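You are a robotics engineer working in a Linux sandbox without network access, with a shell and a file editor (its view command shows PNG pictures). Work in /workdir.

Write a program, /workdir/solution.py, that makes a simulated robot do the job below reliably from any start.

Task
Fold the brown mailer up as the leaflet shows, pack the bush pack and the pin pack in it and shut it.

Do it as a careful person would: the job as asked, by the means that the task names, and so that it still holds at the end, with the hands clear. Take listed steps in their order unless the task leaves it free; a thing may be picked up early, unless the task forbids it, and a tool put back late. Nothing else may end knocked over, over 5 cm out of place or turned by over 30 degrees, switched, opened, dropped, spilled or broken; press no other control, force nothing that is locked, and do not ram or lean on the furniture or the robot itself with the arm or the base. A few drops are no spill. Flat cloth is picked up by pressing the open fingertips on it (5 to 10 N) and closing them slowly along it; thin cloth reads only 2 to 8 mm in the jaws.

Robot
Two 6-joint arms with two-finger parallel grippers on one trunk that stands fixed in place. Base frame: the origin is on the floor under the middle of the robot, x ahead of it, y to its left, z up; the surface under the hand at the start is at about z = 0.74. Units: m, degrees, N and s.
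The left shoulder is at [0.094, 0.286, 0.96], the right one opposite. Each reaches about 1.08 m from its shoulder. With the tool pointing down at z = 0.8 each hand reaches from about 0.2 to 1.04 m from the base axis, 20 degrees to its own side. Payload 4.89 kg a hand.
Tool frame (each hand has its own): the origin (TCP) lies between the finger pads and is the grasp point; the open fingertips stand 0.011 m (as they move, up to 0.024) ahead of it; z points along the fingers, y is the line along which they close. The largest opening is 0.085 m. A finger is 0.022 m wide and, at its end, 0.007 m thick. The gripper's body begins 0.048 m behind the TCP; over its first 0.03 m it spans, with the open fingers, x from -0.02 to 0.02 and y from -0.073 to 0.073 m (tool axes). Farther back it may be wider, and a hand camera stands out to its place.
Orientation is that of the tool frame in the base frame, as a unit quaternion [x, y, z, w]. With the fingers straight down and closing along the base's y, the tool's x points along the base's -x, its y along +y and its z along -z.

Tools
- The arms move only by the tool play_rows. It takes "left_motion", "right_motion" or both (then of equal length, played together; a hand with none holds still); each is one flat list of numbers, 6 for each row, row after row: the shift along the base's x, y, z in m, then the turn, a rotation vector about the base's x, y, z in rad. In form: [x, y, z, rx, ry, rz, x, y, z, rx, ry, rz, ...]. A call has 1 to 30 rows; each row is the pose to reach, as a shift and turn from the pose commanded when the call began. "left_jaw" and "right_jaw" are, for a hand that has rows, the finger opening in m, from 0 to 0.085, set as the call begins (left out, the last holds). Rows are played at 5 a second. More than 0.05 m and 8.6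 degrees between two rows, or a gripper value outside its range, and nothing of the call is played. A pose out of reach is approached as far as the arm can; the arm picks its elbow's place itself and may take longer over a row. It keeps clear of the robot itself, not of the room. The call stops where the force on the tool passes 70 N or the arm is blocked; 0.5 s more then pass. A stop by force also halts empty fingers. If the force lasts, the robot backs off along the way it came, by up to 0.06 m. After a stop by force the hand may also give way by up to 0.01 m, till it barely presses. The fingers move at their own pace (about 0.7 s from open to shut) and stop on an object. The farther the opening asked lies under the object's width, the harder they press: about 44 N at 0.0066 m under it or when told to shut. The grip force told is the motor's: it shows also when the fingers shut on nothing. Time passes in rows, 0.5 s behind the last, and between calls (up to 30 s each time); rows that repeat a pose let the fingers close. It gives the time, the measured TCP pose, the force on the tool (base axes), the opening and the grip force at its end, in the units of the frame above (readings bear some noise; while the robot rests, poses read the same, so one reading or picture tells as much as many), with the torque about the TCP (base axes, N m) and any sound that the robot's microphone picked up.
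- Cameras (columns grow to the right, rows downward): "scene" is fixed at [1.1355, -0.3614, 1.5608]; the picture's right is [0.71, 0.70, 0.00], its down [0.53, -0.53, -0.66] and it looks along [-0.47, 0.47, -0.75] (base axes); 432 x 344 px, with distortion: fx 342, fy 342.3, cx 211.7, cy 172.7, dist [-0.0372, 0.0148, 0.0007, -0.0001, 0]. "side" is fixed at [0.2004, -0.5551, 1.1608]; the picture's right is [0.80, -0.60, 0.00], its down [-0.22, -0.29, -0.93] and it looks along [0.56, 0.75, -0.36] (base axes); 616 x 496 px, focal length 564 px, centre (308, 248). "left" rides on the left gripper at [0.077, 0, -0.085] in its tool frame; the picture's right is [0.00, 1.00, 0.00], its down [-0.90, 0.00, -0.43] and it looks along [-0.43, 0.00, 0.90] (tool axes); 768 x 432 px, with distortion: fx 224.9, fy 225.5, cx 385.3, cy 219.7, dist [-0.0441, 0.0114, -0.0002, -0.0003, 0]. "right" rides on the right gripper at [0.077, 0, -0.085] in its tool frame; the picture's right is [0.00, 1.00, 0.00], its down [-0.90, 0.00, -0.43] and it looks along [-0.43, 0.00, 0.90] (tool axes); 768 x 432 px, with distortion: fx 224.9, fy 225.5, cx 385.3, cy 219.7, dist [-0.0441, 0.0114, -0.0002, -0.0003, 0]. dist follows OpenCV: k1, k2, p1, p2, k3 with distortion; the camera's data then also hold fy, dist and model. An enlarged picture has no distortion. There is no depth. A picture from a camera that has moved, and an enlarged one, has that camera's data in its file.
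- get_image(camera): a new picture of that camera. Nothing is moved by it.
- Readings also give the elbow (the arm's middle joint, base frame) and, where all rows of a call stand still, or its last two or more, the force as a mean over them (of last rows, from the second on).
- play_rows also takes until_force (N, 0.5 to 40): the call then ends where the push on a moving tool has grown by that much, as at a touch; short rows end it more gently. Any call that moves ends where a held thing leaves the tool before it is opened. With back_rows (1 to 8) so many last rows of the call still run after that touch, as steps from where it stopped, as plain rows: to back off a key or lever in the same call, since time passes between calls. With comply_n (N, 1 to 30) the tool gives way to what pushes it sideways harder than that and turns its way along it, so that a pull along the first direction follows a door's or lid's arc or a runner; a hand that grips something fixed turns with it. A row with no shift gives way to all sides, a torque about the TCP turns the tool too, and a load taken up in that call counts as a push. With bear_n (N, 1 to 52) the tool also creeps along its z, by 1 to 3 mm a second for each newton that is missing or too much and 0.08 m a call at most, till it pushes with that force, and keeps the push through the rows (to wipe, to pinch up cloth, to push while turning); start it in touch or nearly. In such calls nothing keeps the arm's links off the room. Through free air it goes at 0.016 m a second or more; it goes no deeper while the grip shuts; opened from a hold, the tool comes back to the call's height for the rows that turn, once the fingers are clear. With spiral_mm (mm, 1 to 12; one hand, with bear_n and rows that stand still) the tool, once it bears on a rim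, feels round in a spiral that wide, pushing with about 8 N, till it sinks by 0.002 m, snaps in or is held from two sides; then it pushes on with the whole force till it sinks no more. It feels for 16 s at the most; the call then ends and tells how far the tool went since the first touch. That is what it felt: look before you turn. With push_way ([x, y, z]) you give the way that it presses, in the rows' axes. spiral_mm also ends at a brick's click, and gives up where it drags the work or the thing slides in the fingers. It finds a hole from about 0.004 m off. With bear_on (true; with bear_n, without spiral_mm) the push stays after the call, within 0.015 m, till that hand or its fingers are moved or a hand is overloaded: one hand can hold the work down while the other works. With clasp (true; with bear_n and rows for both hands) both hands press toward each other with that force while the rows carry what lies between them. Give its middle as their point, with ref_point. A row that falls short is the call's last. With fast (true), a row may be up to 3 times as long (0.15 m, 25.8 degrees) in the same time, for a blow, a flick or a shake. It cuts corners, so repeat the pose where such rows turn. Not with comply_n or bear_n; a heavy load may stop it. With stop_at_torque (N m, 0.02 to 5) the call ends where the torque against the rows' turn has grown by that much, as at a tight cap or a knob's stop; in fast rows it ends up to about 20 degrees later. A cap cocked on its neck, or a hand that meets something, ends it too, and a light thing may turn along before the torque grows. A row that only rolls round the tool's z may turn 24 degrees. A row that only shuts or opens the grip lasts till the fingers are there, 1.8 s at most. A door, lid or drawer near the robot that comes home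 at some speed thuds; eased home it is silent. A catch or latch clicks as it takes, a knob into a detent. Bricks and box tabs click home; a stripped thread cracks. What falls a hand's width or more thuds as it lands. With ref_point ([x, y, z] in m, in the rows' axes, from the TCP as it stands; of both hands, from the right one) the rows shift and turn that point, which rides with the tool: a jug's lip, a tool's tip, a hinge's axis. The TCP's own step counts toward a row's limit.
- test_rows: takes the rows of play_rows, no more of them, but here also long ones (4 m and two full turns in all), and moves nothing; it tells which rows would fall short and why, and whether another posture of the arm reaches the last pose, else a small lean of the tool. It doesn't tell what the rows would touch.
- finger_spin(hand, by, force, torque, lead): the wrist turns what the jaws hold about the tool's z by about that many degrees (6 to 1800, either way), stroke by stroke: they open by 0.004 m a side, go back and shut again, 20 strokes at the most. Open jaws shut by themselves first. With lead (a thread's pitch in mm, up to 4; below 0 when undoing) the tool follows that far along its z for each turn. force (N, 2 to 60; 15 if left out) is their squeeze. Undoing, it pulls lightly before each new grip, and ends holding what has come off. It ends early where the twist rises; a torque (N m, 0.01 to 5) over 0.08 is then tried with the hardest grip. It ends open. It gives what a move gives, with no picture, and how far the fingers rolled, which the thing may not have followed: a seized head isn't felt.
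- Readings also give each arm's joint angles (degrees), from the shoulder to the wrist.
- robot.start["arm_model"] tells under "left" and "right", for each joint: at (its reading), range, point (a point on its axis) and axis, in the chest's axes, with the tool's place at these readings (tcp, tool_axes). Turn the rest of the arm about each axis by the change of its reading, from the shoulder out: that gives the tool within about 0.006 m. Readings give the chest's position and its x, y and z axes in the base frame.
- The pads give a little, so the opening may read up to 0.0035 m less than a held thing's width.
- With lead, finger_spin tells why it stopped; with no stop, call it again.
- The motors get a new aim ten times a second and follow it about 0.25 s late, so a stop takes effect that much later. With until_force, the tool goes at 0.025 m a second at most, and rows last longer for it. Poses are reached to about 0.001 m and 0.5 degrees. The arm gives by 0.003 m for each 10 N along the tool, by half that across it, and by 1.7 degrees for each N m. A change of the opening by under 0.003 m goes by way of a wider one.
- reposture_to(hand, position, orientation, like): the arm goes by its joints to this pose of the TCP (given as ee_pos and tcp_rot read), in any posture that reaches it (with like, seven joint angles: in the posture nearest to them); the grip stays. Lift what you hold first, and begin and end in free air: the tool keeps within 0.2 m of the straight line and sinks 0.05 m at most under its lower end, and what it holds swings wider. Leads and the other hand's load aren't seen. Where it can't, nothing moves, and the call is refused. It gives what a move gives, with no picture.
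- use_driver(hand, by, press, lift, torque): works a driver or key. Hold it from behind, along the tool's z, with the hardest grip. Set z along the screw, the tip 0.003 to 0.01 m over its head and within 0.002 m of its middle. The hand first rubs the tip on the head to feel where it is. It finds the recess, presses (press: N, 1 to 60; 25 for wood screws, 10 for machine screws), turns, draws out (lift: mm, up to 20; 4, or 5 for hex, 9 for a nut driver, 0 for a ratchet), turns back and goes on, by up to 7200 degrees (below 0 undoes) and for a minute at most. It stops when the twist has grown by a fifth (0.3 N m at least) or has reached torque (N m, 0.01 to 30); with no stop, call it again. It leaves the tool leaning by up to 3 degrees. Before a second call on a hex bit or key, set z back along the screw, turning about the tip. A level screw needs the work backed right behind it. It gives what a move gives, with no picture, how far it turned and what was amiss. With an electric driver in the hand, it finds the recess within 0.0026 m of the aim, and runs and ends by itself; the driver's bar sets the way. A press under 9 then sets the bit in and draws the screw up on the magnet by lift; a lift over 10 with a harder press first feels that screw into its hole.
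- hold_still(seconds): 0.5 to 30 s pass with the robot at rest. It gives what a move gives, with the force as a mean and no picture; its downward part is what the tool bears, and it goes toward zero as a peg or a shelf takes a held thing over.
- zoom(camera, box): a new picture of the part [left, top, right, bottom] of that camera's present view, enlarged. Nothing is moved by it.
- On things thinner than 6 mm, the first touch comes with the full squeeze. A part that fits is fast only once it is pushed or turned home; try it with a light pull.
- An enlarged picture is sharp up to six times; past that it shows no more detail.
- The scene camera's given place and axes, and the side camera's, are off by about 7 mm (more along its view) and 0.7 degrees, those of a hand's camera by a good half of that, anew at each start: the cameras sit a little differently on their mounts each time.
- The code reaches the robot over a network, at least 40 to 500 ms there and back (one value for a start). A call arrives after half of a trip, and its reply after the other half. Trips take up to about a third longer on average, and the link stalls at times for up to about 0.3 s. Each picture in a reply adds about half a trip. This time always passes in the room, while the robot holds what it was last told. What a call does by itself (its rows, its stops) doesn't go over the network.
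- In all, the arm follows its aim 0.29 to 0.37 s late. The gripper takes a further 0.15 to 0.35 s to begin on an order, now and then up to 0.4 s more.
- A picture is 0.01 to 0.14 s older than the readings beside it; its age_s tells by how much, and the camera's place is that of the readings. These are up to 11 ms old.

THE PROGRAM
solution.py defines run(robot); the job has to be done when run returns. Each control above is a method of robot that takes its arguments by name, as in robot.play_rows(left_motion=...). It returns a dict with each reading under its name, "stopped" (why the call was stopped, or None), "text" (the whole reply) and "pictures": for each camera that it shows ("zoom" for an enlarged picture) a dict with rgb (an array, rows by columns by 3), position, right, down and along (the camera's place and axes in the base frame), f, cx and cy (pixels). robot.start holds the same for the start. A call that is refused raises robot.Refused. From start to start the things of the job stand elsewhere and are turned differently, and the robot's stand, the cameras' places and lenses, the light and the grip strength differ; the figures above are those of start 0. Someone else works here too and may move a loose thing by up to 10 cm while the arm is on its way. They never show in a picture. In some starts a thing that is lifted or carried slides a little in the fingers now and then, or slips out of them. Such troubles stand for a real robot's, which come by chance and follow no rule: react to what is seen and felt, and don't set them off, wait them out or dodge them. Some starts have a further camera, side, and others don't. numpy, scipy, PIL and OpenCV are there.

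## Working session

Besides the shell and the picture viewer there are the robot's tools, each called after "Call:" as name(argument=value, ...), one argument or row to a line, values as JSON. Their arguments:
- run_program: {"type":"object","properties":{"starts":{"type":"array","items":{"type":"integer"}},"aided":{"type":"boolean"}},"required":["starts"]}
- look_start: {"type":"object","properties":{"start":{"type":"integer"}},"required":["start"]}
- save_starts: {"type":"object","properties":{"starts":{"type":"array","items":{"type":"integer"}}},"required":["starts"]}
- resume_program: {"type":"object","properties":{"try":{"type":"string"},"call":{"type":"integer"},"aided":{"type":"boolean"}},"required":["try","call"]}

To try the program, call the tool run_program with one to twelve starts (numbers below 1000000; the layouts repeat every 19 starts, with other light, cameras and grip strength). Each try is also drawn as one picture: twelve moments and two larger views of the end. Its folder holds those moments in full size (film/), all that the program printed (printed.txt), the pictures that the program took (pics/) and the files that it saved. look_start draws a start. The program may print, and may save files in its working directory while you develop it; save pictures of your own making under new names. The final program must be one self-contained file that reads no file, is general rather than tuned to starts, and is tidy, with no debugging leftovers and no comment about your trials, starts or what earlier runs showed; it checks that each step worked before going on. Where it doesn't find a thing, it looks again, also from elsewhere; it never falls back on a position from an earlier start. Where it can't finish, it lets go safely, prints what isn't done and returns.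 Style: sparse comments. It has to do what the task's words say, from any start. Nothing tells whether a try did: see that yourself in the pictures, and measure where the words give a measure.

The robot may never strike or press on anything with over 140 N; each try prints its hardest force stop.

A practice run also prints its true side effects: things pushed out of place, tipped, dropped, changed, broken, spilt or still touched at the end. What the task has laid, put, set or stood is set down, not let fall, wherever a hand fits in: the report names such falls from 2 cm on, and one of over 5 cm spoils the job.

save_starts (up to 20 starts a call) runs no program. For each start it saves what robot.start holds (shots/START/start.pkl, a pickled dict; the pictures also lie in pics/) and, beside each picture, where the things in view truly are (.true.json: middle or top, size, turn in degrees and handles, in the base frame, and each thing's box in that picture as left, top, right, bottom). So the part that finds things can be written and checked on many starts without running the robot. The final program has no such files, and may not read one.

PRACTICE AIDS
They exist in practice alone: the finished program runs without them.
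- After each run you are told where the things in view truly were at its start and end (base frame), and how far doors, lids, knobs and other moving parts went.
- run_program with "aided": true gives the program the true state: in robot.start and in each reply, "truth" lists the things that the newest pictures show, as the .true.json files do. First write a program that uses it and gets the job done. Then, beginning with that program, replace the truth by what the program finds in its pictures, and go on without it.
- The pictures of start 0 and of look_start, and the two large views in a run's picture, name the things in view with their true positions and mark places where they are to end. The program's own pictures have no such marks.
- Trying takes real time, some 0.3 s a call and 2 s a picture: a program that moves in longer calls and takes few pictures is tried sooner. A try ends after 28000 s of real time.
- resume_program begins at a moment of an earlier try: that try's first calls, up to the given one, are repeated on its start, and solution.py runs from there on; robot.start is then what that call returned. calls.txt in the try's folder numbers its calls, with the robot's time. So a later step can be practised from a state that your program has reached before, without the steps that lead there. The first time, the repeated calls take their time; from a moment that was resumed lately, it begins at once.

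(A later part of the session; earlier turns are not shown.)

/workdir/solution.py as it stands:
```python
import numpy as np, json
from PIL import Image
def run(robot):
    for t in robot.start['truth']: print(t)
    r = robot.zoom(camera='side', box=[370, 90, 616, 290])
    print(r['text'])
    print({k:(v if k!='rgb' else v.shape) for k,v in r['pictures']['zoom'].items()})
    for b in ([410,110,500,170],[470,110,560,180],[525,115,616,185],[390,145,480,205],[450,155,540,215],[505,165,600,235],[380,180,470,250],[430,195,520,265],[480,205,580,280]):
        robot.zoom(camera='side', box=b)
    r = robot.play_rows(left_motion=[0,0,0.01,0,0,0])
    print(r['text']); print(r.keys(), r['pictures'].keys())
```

View /workdir/pics/leaf.png

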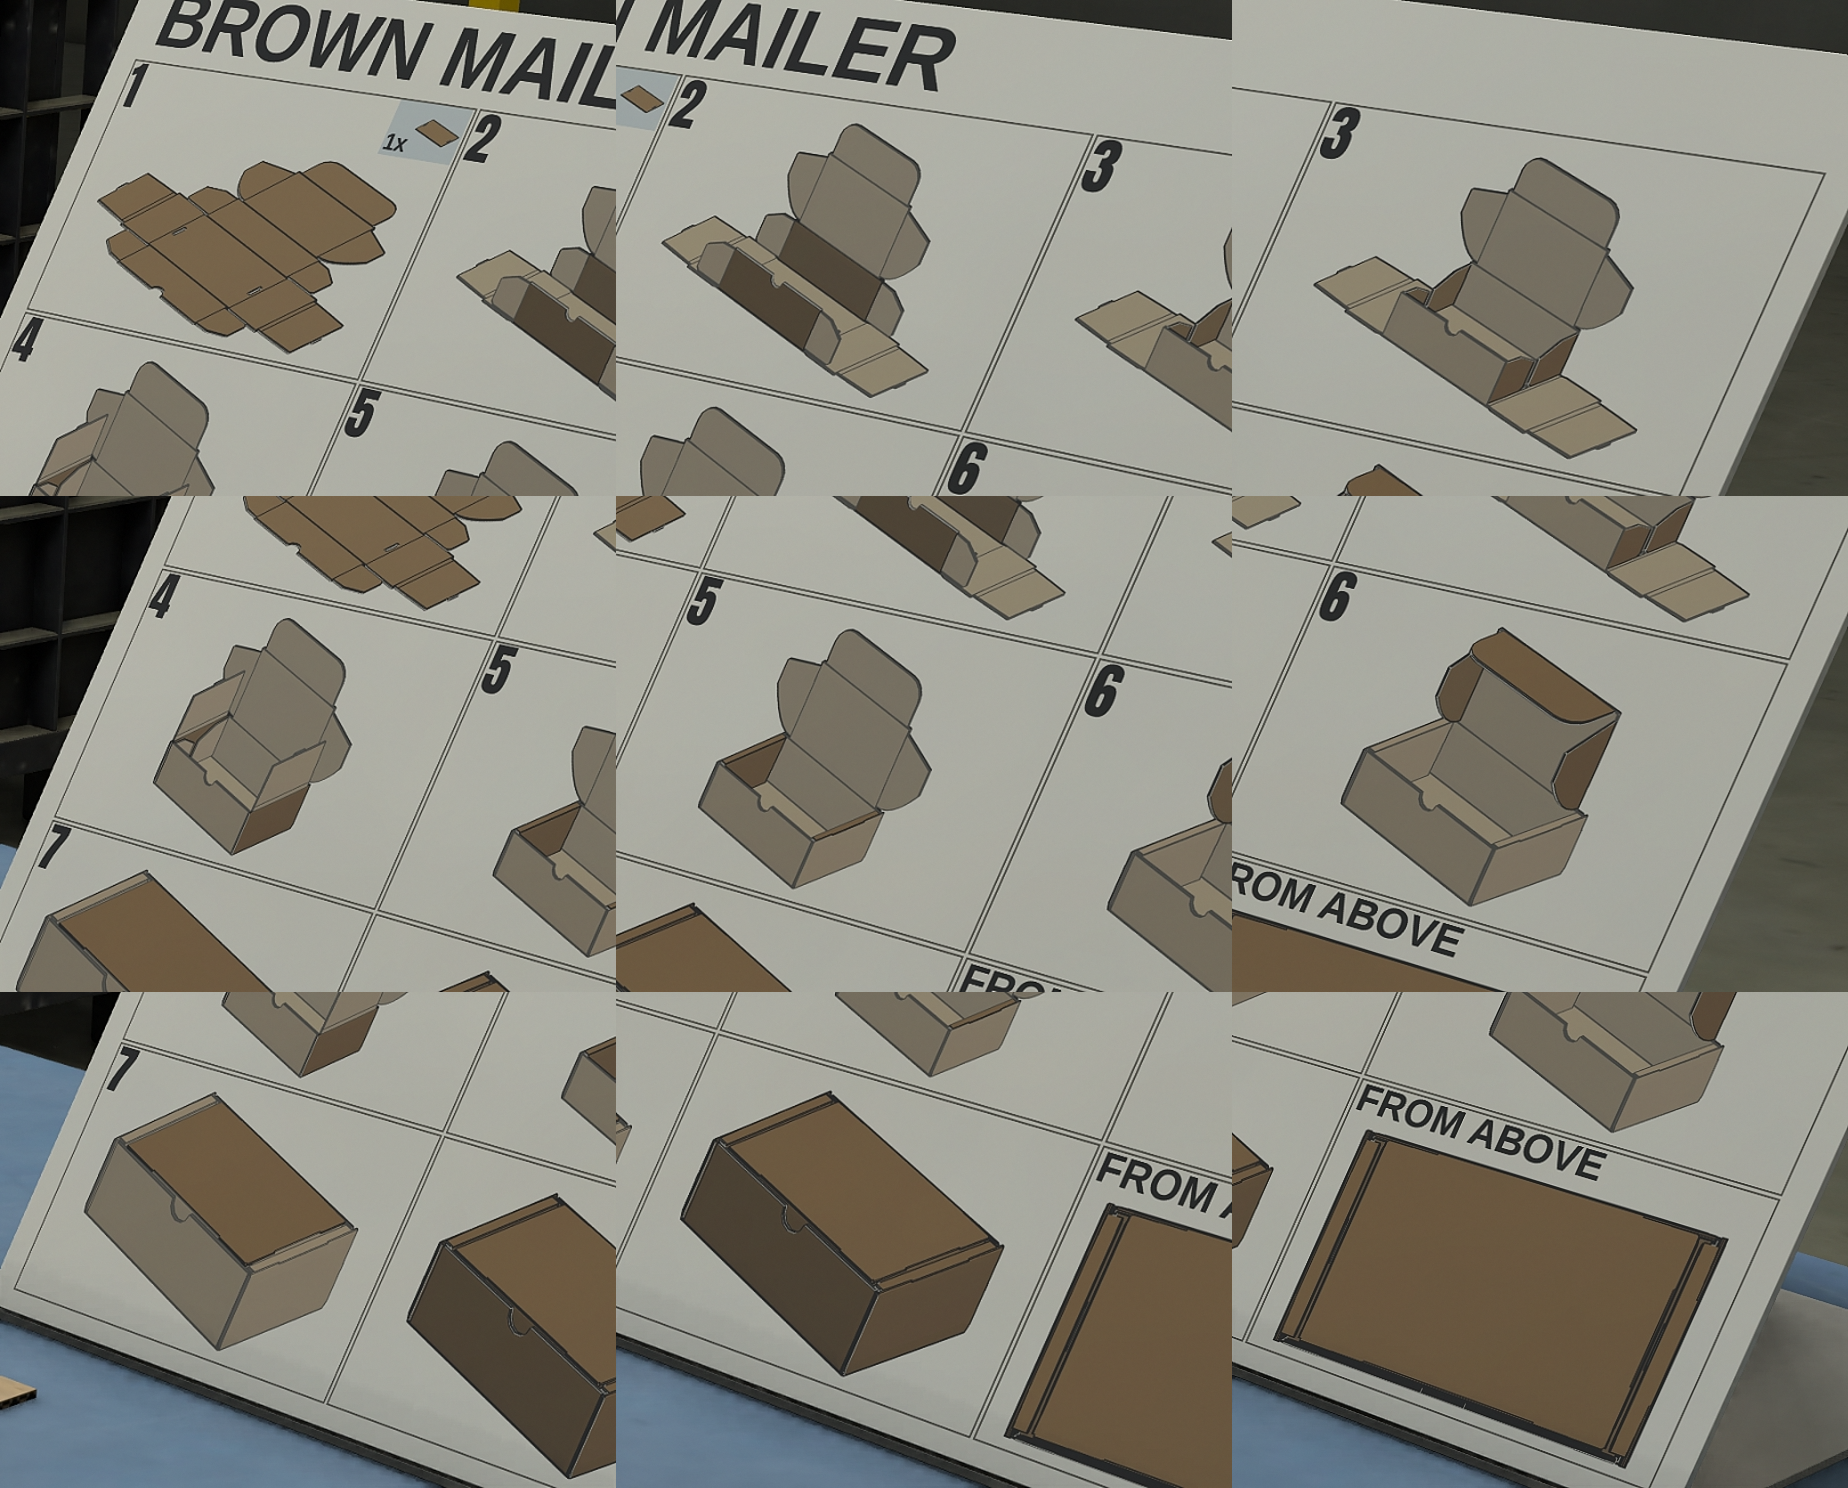

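```bash
mkdir -p /workdir/dev; cd /workdir; cat > dev/lib0.py <<'E'
import numpy as np, json, time
from scipy.spatial.transform import Rotation as Rot
np.set_printoptions(precision=4, suppress=True, linewidth=200)
HANDS = ('left', 'right')
def unit(v):
    v = np.asarray(v, float); return v / np.linalg.norm(v)
def rot(axis, deg): return Rot.from_rotvec(unit(axis) * np.radians(deg)).as_matrix()
def pose(p, R=np.eye(3)):
    T = np.eye(4); T[:3, :3] = R; T[:3, 3] = p; return T
def frame(z, x=None, y=None):
    z = unit(z)
    if x is not None:
        x = unit(np.asarray(x, float) - np.dot(x, z) * z); y = np.cross(z, x)
    else:
        y = unit(np.asarray(y, float) - np.dot(y, z) * z); x = np.cross(y, z)
    return np.column_stack([x, y, z])
def blend(A, B, t):
    rv = Rot.from_matrix(B[:3, :3] @ A[:3, :3].T).as_rotvec()
    return pose(A[:3, 3] + t * (B[:3, 3] - A[:3, 3]), Rot.from_rotvec(t * rv).as_matrix() @ A[:3, :3])
def apart(A, B):
    return np.linalg.norm(A[:3, 3] - B[:3, 3]), np.degrees(Rot.from_matrix(B[:3, :3] @ A[:3, :3].T).magnitude())
class Bot:
    def __init__(s, robot):
        s.r = robot; s.last = robot.start
        s.cmd = {h: s.at(h) for h in HANDS}; s.n = 0
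    def at(s, h): return pose(s.last[h + '_ee_pos'], Rot.from_quat(s.last[h + '_tcp_rot']).as_matrix())
    def force(s, h): return np.array(s.last[h + '_wrist_force'])
    def rows(s, paths, jaws={}, **kw):
        n = max(len(p) for p in paths.values())
        for i in range(0, n, 30):
            a = dict(kw)
            part = {}
            for h, p in paths.items():
                p = (list(p) + [p[-1]] * n)[:n][i:i + 30]; part[h] = p
                C = s.cmd[h]
                a[h + '_motion'] = [round(float(v), 6) for T in p for v in np.r_[T[:3, 3] - C[:3, 3], Rot.from_matrix(T[:3, :3] @ C[:3, :3].T).as_rotvec()]]
                if h in jaws and i == 0: a[h + '_jaw'] = float(jaws[h])
            s.last = s.r.play_rows(**a); s.n += 1
            for h in paths: s.cmd[h] = part[h][-1]
            if s.last['stopped']:
                print('STOPPED', s.last['stopped'])
                for h in paths: s.cmd[h] = s.at(h)
                break
        return s.last
    def go(s, left=None, right=None, lj=None, rj=None, v=0.04, w=8.0, hold=0, **kw):
        way = {h: (p if isinstance(p, list) else [p]) for h, p in zip(HANDS, (left, right)) if p is not None}
        jaws = {h: j for h, j in zip(HANDS, (lj, rj)) if j is not None}
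        for h in jaws: way.setdefault(h, [s.cmd[h]])
        m = max(len(p) for p in way.values())
        way = {h: [s.cmd[h]] + p + [p[-1]] * (m - len(p)) for h, p in way.items()}
        out = {h: [] for h in way}
        for i in range(m):
            k = 1
            for p in way.values():
                d, a = apart(p[i], p[i + 1]); k = max(k, int(np.ceil(max(d / v, a / w) - 1e-6)))
            for h, p in way.items(): out[h] += [blend(p[i], p[i + 1], (j + 1) / k) for j in range(k)]
        for h in out: out[h] += [out[h][-1]] * hold
        return s.rows(out, jaws, **kw)
    def truth(s): return {t['name'].replace('brown mailer ', ''): t for t in s.last.get('truth', [])}
    def mailer(s):
        t = s.truth()['brown mailer']
        return pose([t['centre'][0], t['centre'][1], 0.74], rot([0, 0, 1], t['yaw']))
    def show(s, tag='', M=None):
        t = s.truth()
        ang = ' '.join('%s=%.0f' % (''.join(w[0] for w in k.split()), v['now']) for k, v in sorted(t.items()) if 'now' in v and abs(v['now']) > 0.5)
        m = t.get('brown mailer', {})
        out = '[%s] t=%.0f box %s %s tilt %s | %s' % (tag, s.last['time_s'], m.get('centre'), m.get('yaw'), m.get('tilt'), ang)
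        Mi = np.linalg.inv(M) if M is not None else np.eye(4)
        for h in HANDS:
            out += ' | %s F%s e%s g%.1f' % (h[0], np.round(Mi[:3, :3] @ s.force(h), 1), np.round(1000 * Mi[:3, :3] @ (s.at(h)[:3, 3] - s.cmd[h][:3, 3]), 1), 1000 * s.last[h + '_finger_gap'])
        print(out)
        extra = [l for l in s.last['text'].split('\n') if not l.startswith(('left_', 'right_', 'chest', 'time_s', 'left joints', 'right joints'))]
        if extra: print('    >>', extra)
    def snap(s, cam, p, size):
        c = s.r.start['pictures'][cam]
        d = np.asarray(p) - c['position']; z = d @ c['along']
        u, v = c['cx'] + c['f'] * (d @ c['right']) / z, c['cy'] + c['f'] * (d @ c['down']) / z
        r = c['f'] * size / z / 2
        H, W = c['rgb'].shape[:2]
        return s.r.zoom(camera=cam, box=[int(max(0, u - r * 1.24)), int(max(0, v - r)), int(min(W, u + r * 1.24)), int(min(H, v + r))])
E
cat > dev/mk.sh <<'E'
#!/bin/bash
cd /workdir; cat "$@" > solution.py; python3 -c "import ast;ast.parse(open('solution.py').read())"
E
chmod +x dev/mk.sh
cat > dev/e1.py <<'E'
def run(robot):
    b = Bot(robot); M = b.mailer()
    # camera straight down over the blank
    R = rot([0,1,0], 25.5) @ frame([0,0,-1], x=[-1,0,0])
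    c = M @ [0, 0.06, 0.26, 1]
    T = pose(c[:3] - R @ [0.077,0,-0.085], R)
    b.go(right=pose([0.55,-0.4,1.05], b.cmd['right'][:3,:3]))
    b.go(left=T); b.show('over')
    print(b.last['text'])
    r = robot.get_image(camera='left')
    print(r['text'])
    for box in ([190,20,400,138],[370,20,580,138],[190,120,400,238],[370,120,580,238],[190,220,400,338],[370,220,580,338],[280,20,490,138],[280,120,490,238]):
        robot.zoom(camera='left', box=box)
    print(json.dumps(b.last['truth']))
    b.go(left=pose([0.65,0.4,1.05], frame([0,0,-1], x=[-1,0,0])))
    cs = robot.start['pictures']['side']
    for R,j in ((frame([0,0,-1], x=[-1,0,0]),0.085),(frame([0,0,-1], x=[-1,0,0]),0.0),(frame([0,0,-1], x=[0,1,0]),0.0)):
        b.go(right=pose([0.72,-0.15,0.85],R), rj=j, hold=4); b.show('g')
        b.snap('side', [0.72,-0.15,0.93], 0.28)
    print(cs['position'], cs['along'])
E
dev/mk.sh dev/lib0.py dev/e1.py; python3 - <<'E'
import pickle
for s in range(19):
    d=pickle.load(open(f'/workdir/shots/{s}/start.pkl','rb'))
    c=d['pictures']['side']; c2=d['pictures']['scene']; print(s,c['position'],c['along'],c['f'], '|', c2['position'], c2['f'], d['pictures']['left']['f'], d['pictures']['left']['dist'])
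E
```

```text
0 [ 0.2004 -0.5551  1.1608] [ 0.558   0.7457 -0.3641] 563.5 | [ 1.1355 -0.3614  1.5608] 342.0 224.9 [-0.0441  0.0114 -0.0002 -0.0003  0.    ]
1 [ 0.6213 -0.6808  1.2344] [ 0.1653  0.8899 -0.4252] 501.6 | [ 0.3218 -0.4976  1.8945] 446.5 224.9 [-0.0441  0.0114 -0.0002 -0.0003  0.    ]
2 [ 0.2015 -0.6835  1.1496] [ 0.5733  0.7573 -0.3127] 546.4 | [0.5921 0.4892 1.6203] 331.9 224.9 [-0.0441  0.0114 -0.0002 -0.0003  0.    ]
3 [0.4179 0.8309 1.2663] [ 0.3309 -0.7916 -0.5137] 633.2 | [1.31   0.373  1.5939] 349.8 224.9 [-0.0441  0.0114 -0.0002 -0.0003  0.    ]
4 [ 0.0541 -0.9752  1.4059] [ 0.5387  0.716  -0.444 ] 681.4 | [0.3714 0.9329 1.728 ] 446.5 224.9 [-0.0441  0.0114 -0.0002 -0.0003  0.    ]
5 [0.4552 1.0573 1.3435] [ 0.2303 -0.8785 -0.4185] 681.4 | [ 0.1269 -0.7789  1.5087] 446.5 224.9 [-0.0441  0.0114 -0.0002 -0.0003  0.    ]
6 [ 0.6427 -0.6908  1.2403] [ 0.1345  0.8741 -0.4667] 592.9 | [0.3226 1.0082 1.4986] 446.5 224.9 [-0.0441  0.0114 -0.0002 -0.0003  0.    ]
7 [0.1996 0.6923 1.2114] [ 0.6139 -0.6788 -0.403 ] 607.0 | [ 0.6079 -0.4167  1.6446] 310.2 224.9 [-0.0441  0.0114 -0.0002 -0.0003  0.    ]
8 [0.5595 0.8426 1.2813] [ 0.2883 -0.7972 -0.5304] 583.8 | [ 1.0073 -0.6278  1.502 ] 341.5 224.9 [-0.0441  0.0114 -0.0002 -0.0003  0.    ]
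9 [0.6797 0.9871 1.2659] [ 0.012  -0.8762 -0.4818] 501.1 | [ 1.0912 -0.2921  1.6138] 367.1 224.9 [-0.0441  0.0114 -0.0002 -0.0003  0.    ]
10 [ 0.1747 -0.7369  1.1762] [ 0.5758  0.7256 -0.3769] 570.0 | [0.5125 0.7222 1.4095] 373.3 224.9 [-0.0441  0.0114 -0.0002 -0.0003  0.    ]
11 [ 0.6784 -1.0147  1.0654] [ 0.1321  0.9583 -0.2535] 676.5 | [0.4295 0.4632 1.3409] 446.5 224.9 [-0.0441  0.0114 -0.0002 -0.0003  0.    ]
12 [0.3663 0.5734 1.2162] [ 0.4884 -0.7473 -0.4505] 629.7 | [ 0.7293 -0.7873  1.3264] 391.7 224.9 [-0.0441  0.0114 -0.0002 -0.0003  0.    ]
13 [ 0.3218 -0.6674  1.1113] [ 0.5024  0.8118 -0.2975] 609.6 | [ 0.5629 -0.4053  1.6505] 311.2 224.9 [-0.0441  0.0114 -0.0002 -0.0003  0.    ]
14 [0.3114 0.5596 1.0735] [ 0.6072 -0.7543 -0.2497] 574.9 | [ 0.6466 -0.8304  1.4863] 317.6 224.9 [-0.0441  0.0114 -0.0002 -0.0003  0.    ]
15 [ 0.4393 -0.6914  1.0443] [ 0.438   0.8666 -0.2391] 616.7 | [ 0.7018 -0.4772  1.5604] 337.9 224.9 [-0.0441  0.0114 -0.0002 -0.0003  0.    ]
16 [0.2206 1.0657 1.1406] [ 0.3852 -0.8958 -0.2219] 681.4 | [0.3809 0.7969 1.7499] 446.5 224.9 [-0.0441  0.0114 -0.0002 -0.0003  0.    ]
17 [ 0.4865 -0.8133  1.0913] [ 0.2948  0.9172 -0.268 ] 512.3 | [0.2674 0.9626 1.5403] 446.5 224.9 [-0.0441  0.0114 -0.0002 -0.0003  0.    ]
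18 [ 0.1336 -0.4393  1.1966] [ 0.7257  0.5744 -0.3787] 514.5 | [0.7145 0.8456 1.3947] 361.1 224.9 [-0.0441  0.0114 -0.0002 -0.0003  0.    ]
```

Call:
run_program(
  starts=[8],
  aided=true,
)

```text
start 8: the program ran to its end; ended at 20 s after 18 calls; force stops 0; side effects: none; picture: runs/003_start8/film.png
truly, at the start (base frame, m): brown mailer middle [0.758, 0.027, 0.741], turned -96.0 degrees; bush pack middle [0.817, 0.412, 0.748], turned -3.0 degrees; brown mailer inside top [0.762, 0.026, 0.743], turned -96.0 degrees; pin pack middle [0.767, -0.313, 0.748], turned -168.0 degrees; brown mailer left inner wall middle [0.776, 0.207, 0.741], turned to -0.0 degrees (shut 90.0, open 0.0); brown mailer left wall top middle [0.773, 0.176, 0.741], turned to -0.0 degrees (shut 90.0, open 0.0); brown mailer left front ear middle [0.69, 0.142, 0.741], turned to -0.0 degrees (shut 90.0, open 0.0); brown mailer right inner wall middle [0.739, -0.154, 0.741], turned to -0.0 degrees (shut 90.0, open 0.0); brown mailer left outer wall middle [0.77, 0.143, 0.741], turned to -0.0 degrees (shut 90.0, open 0.0); brown mailer right front ear middle [0.668, -0.072, 0.741], turned to -0.0 degrees (shut 90.0, open 0.0); brown mailer right wall top middle [0.743, -0.122, 0.741], turned to -0.0 degrees (shut 90.0, open 0.0); brown mailer right outer wall middle [0.746, -0.09, 0.741], turned to -0.0 degrees (shut 90.0, open 0.0); brown mailer left back ear middle [0.848, 0.125, 0.741], turned to 0.0 degrees (shut 90.0, open 0.0); brown mailer front wall middle [0.678, 0.035, 0.741], turned to 0.0 degrees (shut 90.0, open 0.0); brown mailer right back ear middle [0.826, -0.088, 0.741], turned to 0.0 degrees (shut 90.0, open 0.0); brown mailer left lid wing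 middle [0.927, 0.108, 0.741], turned to 0.0 degrees (shut 90.0, open 0.0)
truly, at the end (base frame, m): brown mailer middle [0.758, 0.027, 0.741], turned -96.0 degrees; bush pack middle [0.817, 0.412, 0.748], turned -3.0 degrees; brown mailer inside top [0.762, 0.026, 0.743], turned -96.0 degrees; pin pack middle [0.767, -0.313, 0.748], turned -168.0 degrees; brown mailer right inner wall middle [0.739, -0.154, 0.741], turned to -0.0 degrees (shut 90.0, open 0.0); brown mailer right wall top middle [0.743, -0.122, 0.741], turned to -0.0 degrees (shut 90.0, open 0.0); brown mailer right outer wall middle [0.746, -0.09, 0.741], turned to -0.0 degrees (shut 90.0, open 0.0); brown mailer right front ear middle [0.668, -0.072, 0.741], turned to -0.0 degrees (shut 90.0, open 0.0); brown mailer right back ear middle [0.826, -0.088, 0.741], turned to 0.0 degrees (shut 90.0, open 0.0); brown mailer front wall middle [0.678, 0.035, 0.741], turned to 0.0 degrees (shut 90.0, open 0.0); brown mailer right lid wing middle [0.907, -0.087, 0.741], turned to 0.0 degrees (shut 90.0, open 0.0); brown mailer back wall middle [0.838, 0.018, 0.741], turned to -0.0 degrees (shut 90.0, open 0.0); brown mailer lid middle [0.917, 0.01, 0.741], turned to -0.0 degrees (shut 90.0, open 0.0); brown mailer left front ear middle [0.69, 0.142, 0.741], turned to -0.0 degrees (shut 90.0, open 0.0); brown mailer left outer wall middle [0.77, 0.143, 0.741], turned to -0.0 degrees (shut 90.0, open 0.0); brown mailer left back ear middle [0.848, 0.125, 0.741], turned to 0.0 degrees (shut 90.0, open 0.0)
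truly, parts that move: brown mailer left inner wall turns from 90 (shut) to 0 (open) degrees: -0 at the start, -0 to -0 on the way, -0 at the end; brown mailer left wall top turns from 90 (shut) to 0 (open) degrees: -0 at the start, -0 to -0 on the way, -0 at the end; brown mailer left front ear turns from 90 (shut) to 0 (open) degrees: -0 at the start, -0 to -0 on the way, -0 at the end; brown mailer right inner wall turns from 90 (shut) to 0 (open) degrees: -0 at the start, -0 to -0 on the way, -0 at the end; brown mailer left outer wall turns from 90 (shut) to 0 (open) degrees: -0 at the start, -0 to -0 on the way, -0 at the end; brown mailer right front ear turns from 90 (shut) to 0 (open) degrees: -0 at the start, -0 to -0 on the way, -0 at the end; brown mailer right wall top turns from 90 (shut) to 0 (open) degrees: -0 at the start, -0 to -0 on the way, -0 at the end; brown mailer right outer wall turns from 90 (shut) to 0 (open) degrees: -0 at the start, -0 to -0 on the way, -0 at the end
l", "centre": [0.838, 0.018, 0.741], "moves": "turns", "axis": [-0.1, -0.99, 0.0], "pivot": [0.809, 0.021, 0.741], "now": -0.0, "shut_open": [90.0, 0.0]}, {"name": "brown mailer left wall top", "centre": [0.773, 0.176, 0.741], "moves": "turns", "axis": [0.99, -0.1, 0.0], "pivot": [0.773, 0.172, 0.741], "now": -0.0, "shut_open": [90.0, 0.0]}, {"name": "brown mailer left lid wing", "centre": [0.927, 0.108, 0.741], "handles": [[0.939, 0.127, 0.741]], "moves": "turns", "axis": [0.99, -0.1, 0.0], "pivot": [0.923, 0.087, 0.741], "now": 0.0, "shut_open": [90.0, 0.0]}, {"name": "brown mailer left inner wall", "centre": [0.776, 0.207, 0.741], "handles": [[0.779, 0.228, 0.741]], "moves": "turns", "axis": [0.99, -0.1, 0.0], "pivot": [0.774, 0.179, 0.741], "now": -0.0, "shut_open": [90.0,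 0.0]}, {"name": "brown mailer left front ear", "centre": [0.69, 0.142, 0.741], "handles": [[0.696, 0.158, 0.741]], "moves": "turns", "axis": [0.99, -0.1, 0.0], "pivot": [0.686, 0.119, 0.741], "now": -0.0, "shut_open": [90.0, 0.0]}, {"name": "brown mailer lid", "centre": [0.917, 0.01, 0.741], "moves": "turns", "axis": [-0.1, -0.99, 0.0], "pivot": [0.867, 0.015, 0.741], "now": -0.0, "shut_open": [90.0, 0.0]}, {"name": "brown mailer front wall", "centre": [0.678, 0.035, 0.741], "moves": "turns", "axis": [0.1, 0.99, 0.0], "pivot": [0.707, 0.032, 0.741], "now": 0.0, "shut_open": [90.0, 0.0]}, {"name": "brown mailer right back ear", "centre": [0.826, -0.088, 0.741], "handles": [[0.82, -0.105, 0.741]], "moves": "turns", "axis": [-0.99, 0.1, 0.0], "pivot": [0.83, -0.066, 0.741], "now": 0.0, "shut_open": [90.0, 0.0]}, {"name": "brown mailer right outer wall", "centre": [0.746, -0.09, 0.741], "moves": "turns", "axis": [-0.99, 0.1, 0.0], "pivot": [0.749, -0.061, 0.741], "now": -0.0, "shut_open": [90.0, 0.0]}, {"name": "brown mailer tuck flap", "centre": [0.991, 0.003, 0.741], "handles": [[1.009, 0.001, 0.741]], "moves": "turns", "axis": [-0.1, -0.99, 0.0], "pivot": [0.966, 0.005, 0.741], "now": -0.0, "shut_open": [90.0, 0.0]}]
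[g] t=13 box [0.758, 0.027, 0.741] -96.0 tilt 0 |  | l F[1.1 0.1 0.4] e[-34.9  74.2  32.9] g85.2 | r F[0.2 0.6 0.6] e[-2.4 -1.3  1.1] g85.1
[g] t=16 box [0.758, 0.027, 0.741] -96.0 tilt 0 |  | l F[-0.3 -0.2  0.1] e[-34.9  74.   32.9] g85.2 | r F[-0.3  0.5  0.1] e[-2.4 -1.3  1.1] g0.0
[g] t=20 box [0.758, 0.027, 0.741] -96.0 tilt 0 |  | l F[0.1 0.4 0.7] e[-34.9  74.   32.9] g85.2 | r F[ 0.3  0.8 -0.8] e[ 0.6 -0.1 -0.5] g0.0
[0.5595 0.8426 1.2813] [ 0.2883 -0.7972 -0.5304]
```

```bash
cd /workdir/runs/003_start8; cut -c1-600 printed.txt; ls pics; cat calls.txt
```

```text
[over] t=4 box [0.758, 0.027, 0.741] -96.0 tilt 0 |  | l F[0.5 0.4 0.4] e[-38.   77.   31.5] g85.2 | r F[-0.3  0.3 -0.1] e[ 1.2 -2.   0.1] g85.1
    >> ['left hand out of reach, approached as far as the arm can: row 7 (row 7: joint 3 at its end (1 is at the shoulder); short by 0.011 m and 1.0 degrees)']
time_s: 4.2
left_ee_pos: [0.8126, 0.0977, 0.9216]
left_tcp_rot: [0.001, 0.987, -0.002, -0.162]
left_wrist_force: [0.5, 0.4, 0.4]
left_ft_torque: [-0.03, -0.04, -0.02]
left_finger_gap: 0.0852
left_gripper_force: 0.0
left_joint angles: [12.5, 71.2, 0.0, 6.3, 59.3, 85.8, 11.7]
left_elbow: [0.4487, 0.3264, 1.0989]
left hand out of reach, approached as far as the arm can: row 7 (row 7: joint 3 at its end (1 is at the shoulder); short by 0.011 m and 1.0 degrees)
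right_ee_pos: [0.5512, -0.402, 1.0501]
right_tcp_rot: [0.0, 1.0, 0.0, 0.0]
right_wrist_force: [-0.3, 0.3, -0.1]
right_ft_torque: [0.0, -0.01, 0.04]
right_finger_gap: 0.0851
right_gripper_force: 0.0
right_joint angles: [-13.7, -1.1, 0.0, 104.8, 103.7, 90.0, -13.7]
right_elbow: [0.0559, -0.4109, 1.3848]
left joints allow a turn about the tool's z of: [180.0, -160.0]
chest position: [0.0, -0.0, 0.9601]
chest axes: [[1.0, -0.0001, 0.0001], [0.0001, 1.0, 0.0], [-0.0001, 0.0, 1.0]]
taken
[{"name": "brown mailer", "centre": [0.758, 0.027, 0.741], "size": [0.176, 0.103, 0.003], "yaw": -96.0, "tilt": 0, "foot_top_z": [0.74, 0.743]}, {"name": "bush pack", "centre": [0.817, 0.412, 0.748], "size": [0.082, 0.054, 0.016], "yaw": -3.0, "tilt": 0, "foot_top_z": [0.74, 0.756]}, {"name": "brown mailer inside", "top": [0.762, 0.026, 0.743], "size": [0.132, 0.076], "yaw": -96.0}, {"name": "pin pack", "centre": [0.767, -0.313, 0.748], "size": [0.092, 0.044, 0.016], "yaw": -168.0, "tilt": 0, "foot_top_z": [0.74, 0.756]}, {"name": "brown mailer left back ear", "centre": [0.848, 0.125, 0.741], 
[g] t=13 box [0.758, 0.027, 0.741] -96.0 tilt 0 |  | l F[1.1 0.1 0.4] e[-34.9  74.2  32.9] g85.2 | r F[0.2 0.6 0.6] e[-2.4 -1.3  1.1] g85.1
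[g] t=16 box [0.758, 0.027, 0.741] -96.0 tilt 0 |  | l F[-0.3 -0.2  0.1] e[-34.9  74.   32.9] g85.2 | r F[-0.3  0.5  0.1] e[-2.4 -1.3  1.1] g0.0
[g] t=20 box [0.758, 0.027, 0.741] -96.0 tilt 0 |  | l F[0.1 0.4 0.7] e[-34.9  74.   32.9] g85.2 | r F[ 0.3  0.8 -0.8] e[ 0.6 -0.1 -0.5] g0.0
[0.5595 0.8426 1.2813] [ 0.2883 -0.7972 -0.5304]
000_left.json
000_left.png
000_right.json
000_right.png
000_scene.json
000_scene.png
000_side.json
000_side.png
003_left.json
003_left.png
004_zoom.json
004_zoom.png
005_zoom.json
005_zoom.png
006_zoom.json
006_zoom.png
007_zoom.json
007_zoom.png
008_zoom.json
008_zoom.png
009_zoom.json
009_zoom.png
011_zoom.json
011_zoom.png
012_zoom.json
012_zoom.png
016_zoom.json
016_zoom.png
018_zoom.json
018_zoom.png
021_zoom.json
021_zoom.png
1 1.8 s play_rows
2 4.2 s play_rows
3 4.3 s get_image
4 4.4 s zoom
5 4.6 s zoom
6 4.7 s zoom
7 4.8 s zoom
8 5.0 s zoom
9 5.1 s zoom
10 5.2 s zoom
11 5.3 s zoom
12 9.6 s play_rows
13 13.2 s play_rows
14 13.3 s zoom
15 16.1 s play_rows
16 16.1 s zoom
17 20.1 s play_rows
18 20.2 s zoom
```

View /workdir/runs/003_start8/film.png

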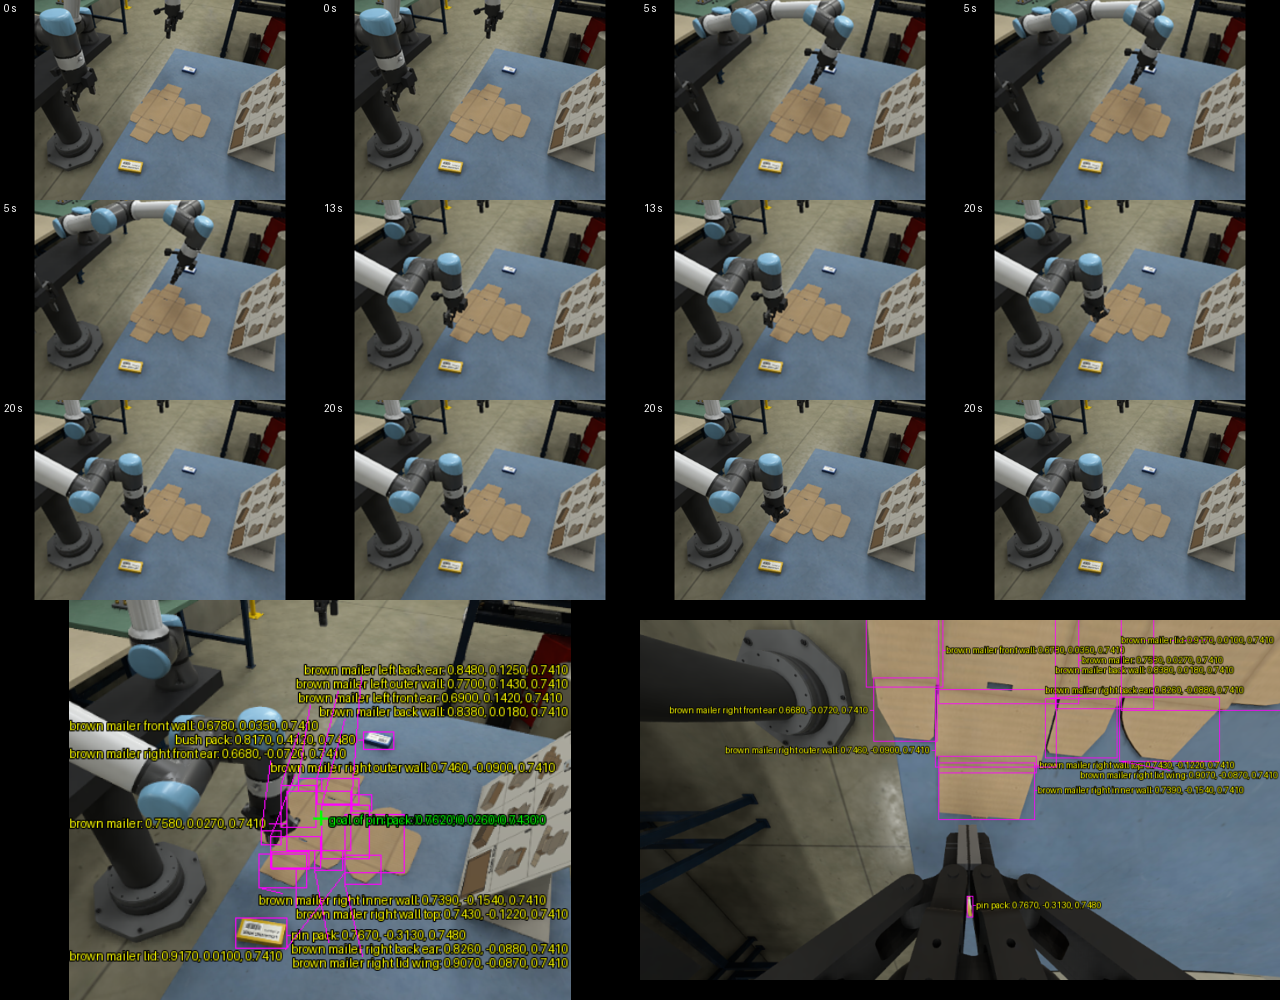

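```bash
cd /workdir; cat > dev/vis.py <<'E'
import numpy as np, json, cv2, glob, sys
from PIL import Image
def load(f):
    c = json.load(open(f[:-4] + '.json')); c = {k: (np.array(v) if isinstance(v, list) else v) for k, v in c.items()}
    c['rgb'] = np.array(Image.open(f).convert('RGB')); return c
def project(c, P):
    d = P - c['position']; z = d @ c['along']; x = d @ c['right'] / z; y = d @ c['down'] / z
    if 'dist' in c:
        k1, k2, p1, p2, k3 = c['dist']; r = x * x + y * y; g = 1 + k1 * r + k2 * r * r + k3 * r ** 3
        x, y = x * g + 2 * p1 * x * y + p2 * (r + 2 * x * x), y * g + p1 * (r + 2 * y * y) + 2 * p2 * x * y
    return np.stack([c['cx'] + c['f'] * x, c['cy'] + c.get('fy', c['f']) * y], -1), z
def ortho(c, M, xr, yr, res, z=0.003):
    X, Y = np.meshgrid(np.arange(xr[0], xr[1], res), np.arange(yr[1], yr[0], -res))
    P = np.stack([X, Y, np.full_like(X, z)], -1) @ M[:3, :3].T + M[:3, 3]
    uv, d = project(c, P); uv = uv.astype(np.float32) - 0.5
    H, W = c['rgb'].shape[:2]
    ok = (d > 0) & (uv[..., 0] > 0) & (uv[..., 0] < W - 1) & (uv[..., 1] > 0) & (uv[..., 1] < H - 1)
    return cv2.remap(c['rgb'], uv[..., 0], uv[..., 1], cv2.INTER_LINEAR), ok
def sheet(fs, out, cols=3, size=None, label=True):
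    ims = [Image.open(f).convert('RGB') for f in fs]
    w, h = size or (max(i.width for i in ims), max(i.height for i in ims))
    W = Image.new('RGB', (w * cols, h * ((len(ims) + cols - 1) // cols)))
    for i, (im, f) in enumerate(zip(ims, fs)):
        im.thumbnail((w, h)); a = np.array(im)
        if label: cv2.putText(a, f.split('/')[-1][:-4], (4, 14), cv2.FONT_HERSHEY_SIMPLEX, 0.5, (255, 255, 0), 1)
        W.paste(Image.fromarray(a), (w * (i % cols), h * (i // cols)))
    W.save(out)
if __name__ == '__main__':
    cols = int(sys.argv[1]); w = int(sys.argv[2]); fs = sys.argv[3:]
    im = Image.open(fs[0]); sheet(fs, '/workdir/pics/s.png', cols, (w, int(w * im.height / im.width)))
E
python3 dev/vis.py 3 616 runs/003_start8/pics/{016,018,021}_zoom.png; python3 - <<'E'
import sys; sys.path.insert(0,'/workdir/dev')
from vis import *; from lib0 import *
M=pose([0.758,0.027,0.74],rot([0,0,1],-96))
fs=['/workdir/runs/003_start8/pics/003_left.png']+sorted(glob.glob('/workdir/runs/003_start8/pics/0*zoom.png'))[:8]
out=None
for f in fs:
    im,ok=ortho(load(f),M,(-0.23,0.23),(-0.13,0.28),0.0004)
    if out is None: out=im
    out[ok]=im[ok]
Image.fromarray(out).save('/workdir/pics/o.png')
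E
```

```text
(no output)
```

View /workdir/pics/s.png

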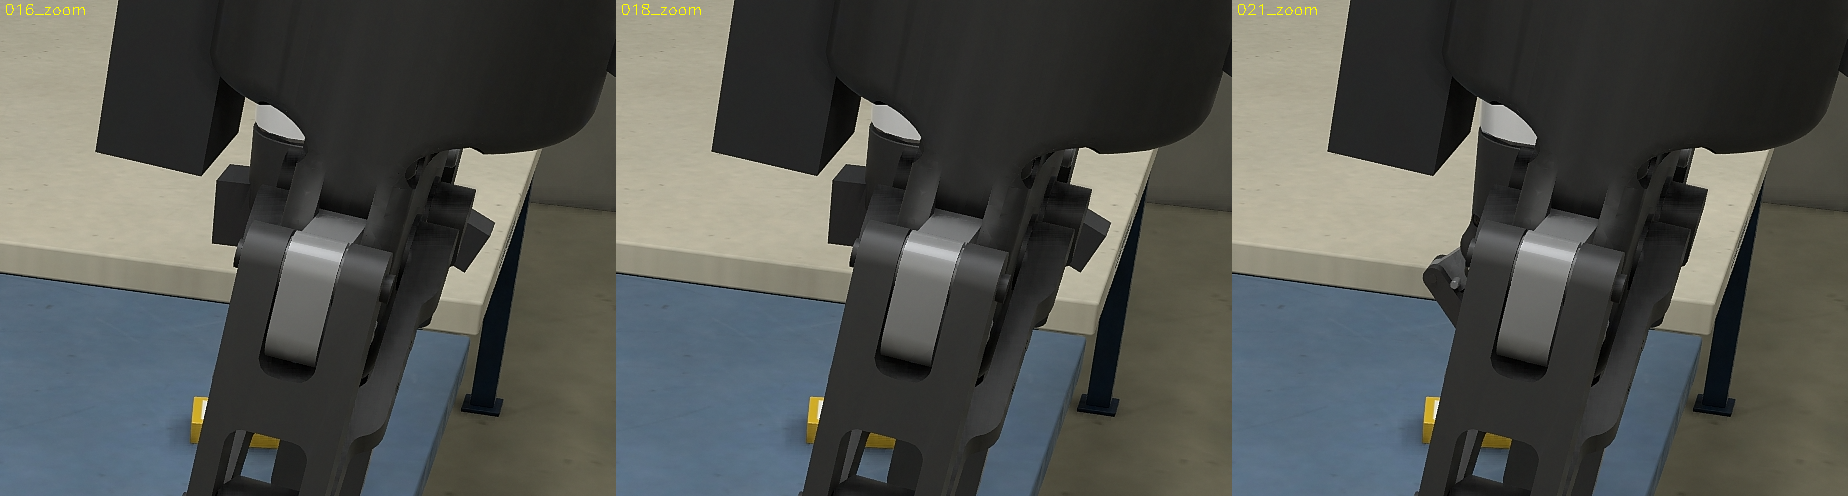

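View /workdir/pics/o.png

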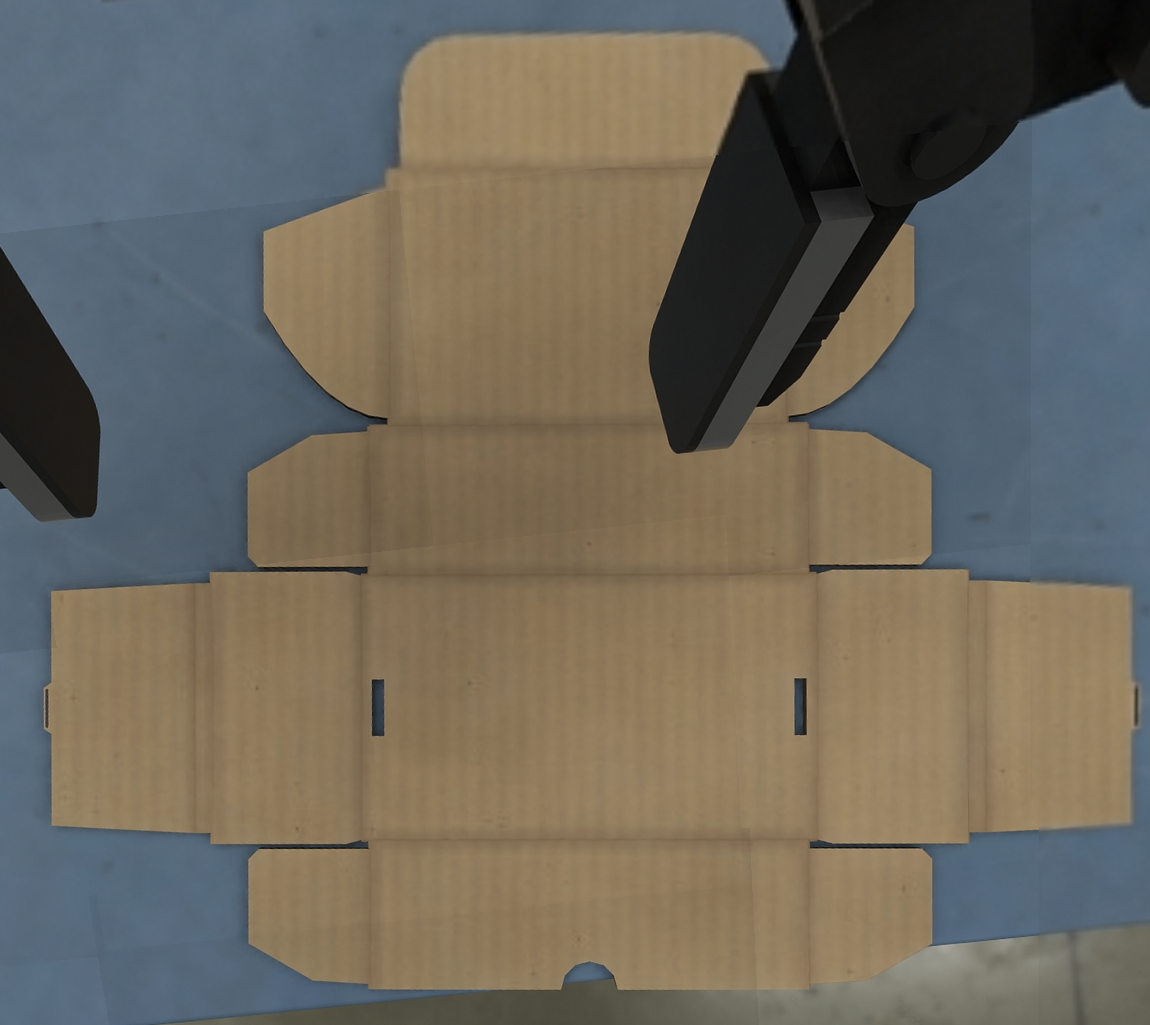

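```bash
cd /workdir; cat > dev/e2.py <<'E'
def run(robot):
    b = Bot(robot); M = b.mailer()
    def tip(p, R, d=0.024): return M @ pose(np.array(p) - R @ [0, 0, d], R)
    RL = frame([0,0,-1], x=[0,1,0]); RR = frame([0,0,-1], x=[-1,0,0])
    b.go(left=tip([-0.03,0.085,0.1], RL), right=tip([-0.03,-0.125,0.1], RR), lj=0, rj=0); b.show('over', M)
    b.go(left=tip([-0.03,0.085,0.015], RL), right=tip([-0.03,-0.125,0.012], RR)); b.show('low', M)
    Mi = np.linalg.inv(M)
    b.go(right=tip([-0.03,-0.125,-0.01], RR), until_force=3); b.show('touch', M); print((Mi @ b.at('right'))[:3,3])
    z0 = (Mi @ b.at('right'))[2,3] - 0.024
    b.go(left=tip([-0.03,0.085,-0.01], RL), until_force=20); b.show('hold', M); print((Mi @ b.at('left'))[:3,3])
    b.last = robot.hold_still(seconds=0.5); b.show('hold', M)
    b.go(right=tip([-0.03,-0.125,z0+0.001], RR), hold=2); b.show('up', M);  print((Mi @ b.at('right'))[:3,3])
    b.go(right=tip([-0.03,-0.105,z0+0.001], RR), until_force=4); b.show('edge', M); print((Mi @ b.at('right'))[:3,3])
    y0 = (Mi @ b.at('right'))[1,3]
    b.last = robot.hold_still(seconds=0.5); b.show('edge', M)
    L = 0.058
    def arc(a, dr=0): 
        a = np.radians(a); return tip([-0.03, y0 + dr + L * (1 - np.cos(a)), z0 + 0.001 + L * np.sin(a)], RR)
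    for a in (3, 6, 10, 15, 20, 30, 40):
        b.go(right=arc(a, 0.0005), v=0.003, hold=2); b.show('a%d' % a, M)
    b.snap('scene', M[:3,3], 0.3)
    zt = 0.03
    for amax in (0.0, 0.02, 0.035):
        for u in np.arange(-0.03, amax + 1e-4, 0.01):
            b.go(right=tip([-0.03, -0.0515 - 0.0085 + u, zt], RR), v=0.005, hold=3); b.show('u%.3f' % u, M)
        b.go(right=tip([-0.03, -0.125, zt], RR), v=0.01, hold=3); b.show('released', M)
        b.last = robot.hold_still(seconds=5); b.show('later', M)
    b.snap('scene', M[:3,3], 0.3)
    b.last = robot.hold_still(seconds=30); b.show('later', M)
E
dev/mk.sh dev/lib0.py dev/e2.py
```

```text
(no output)
```

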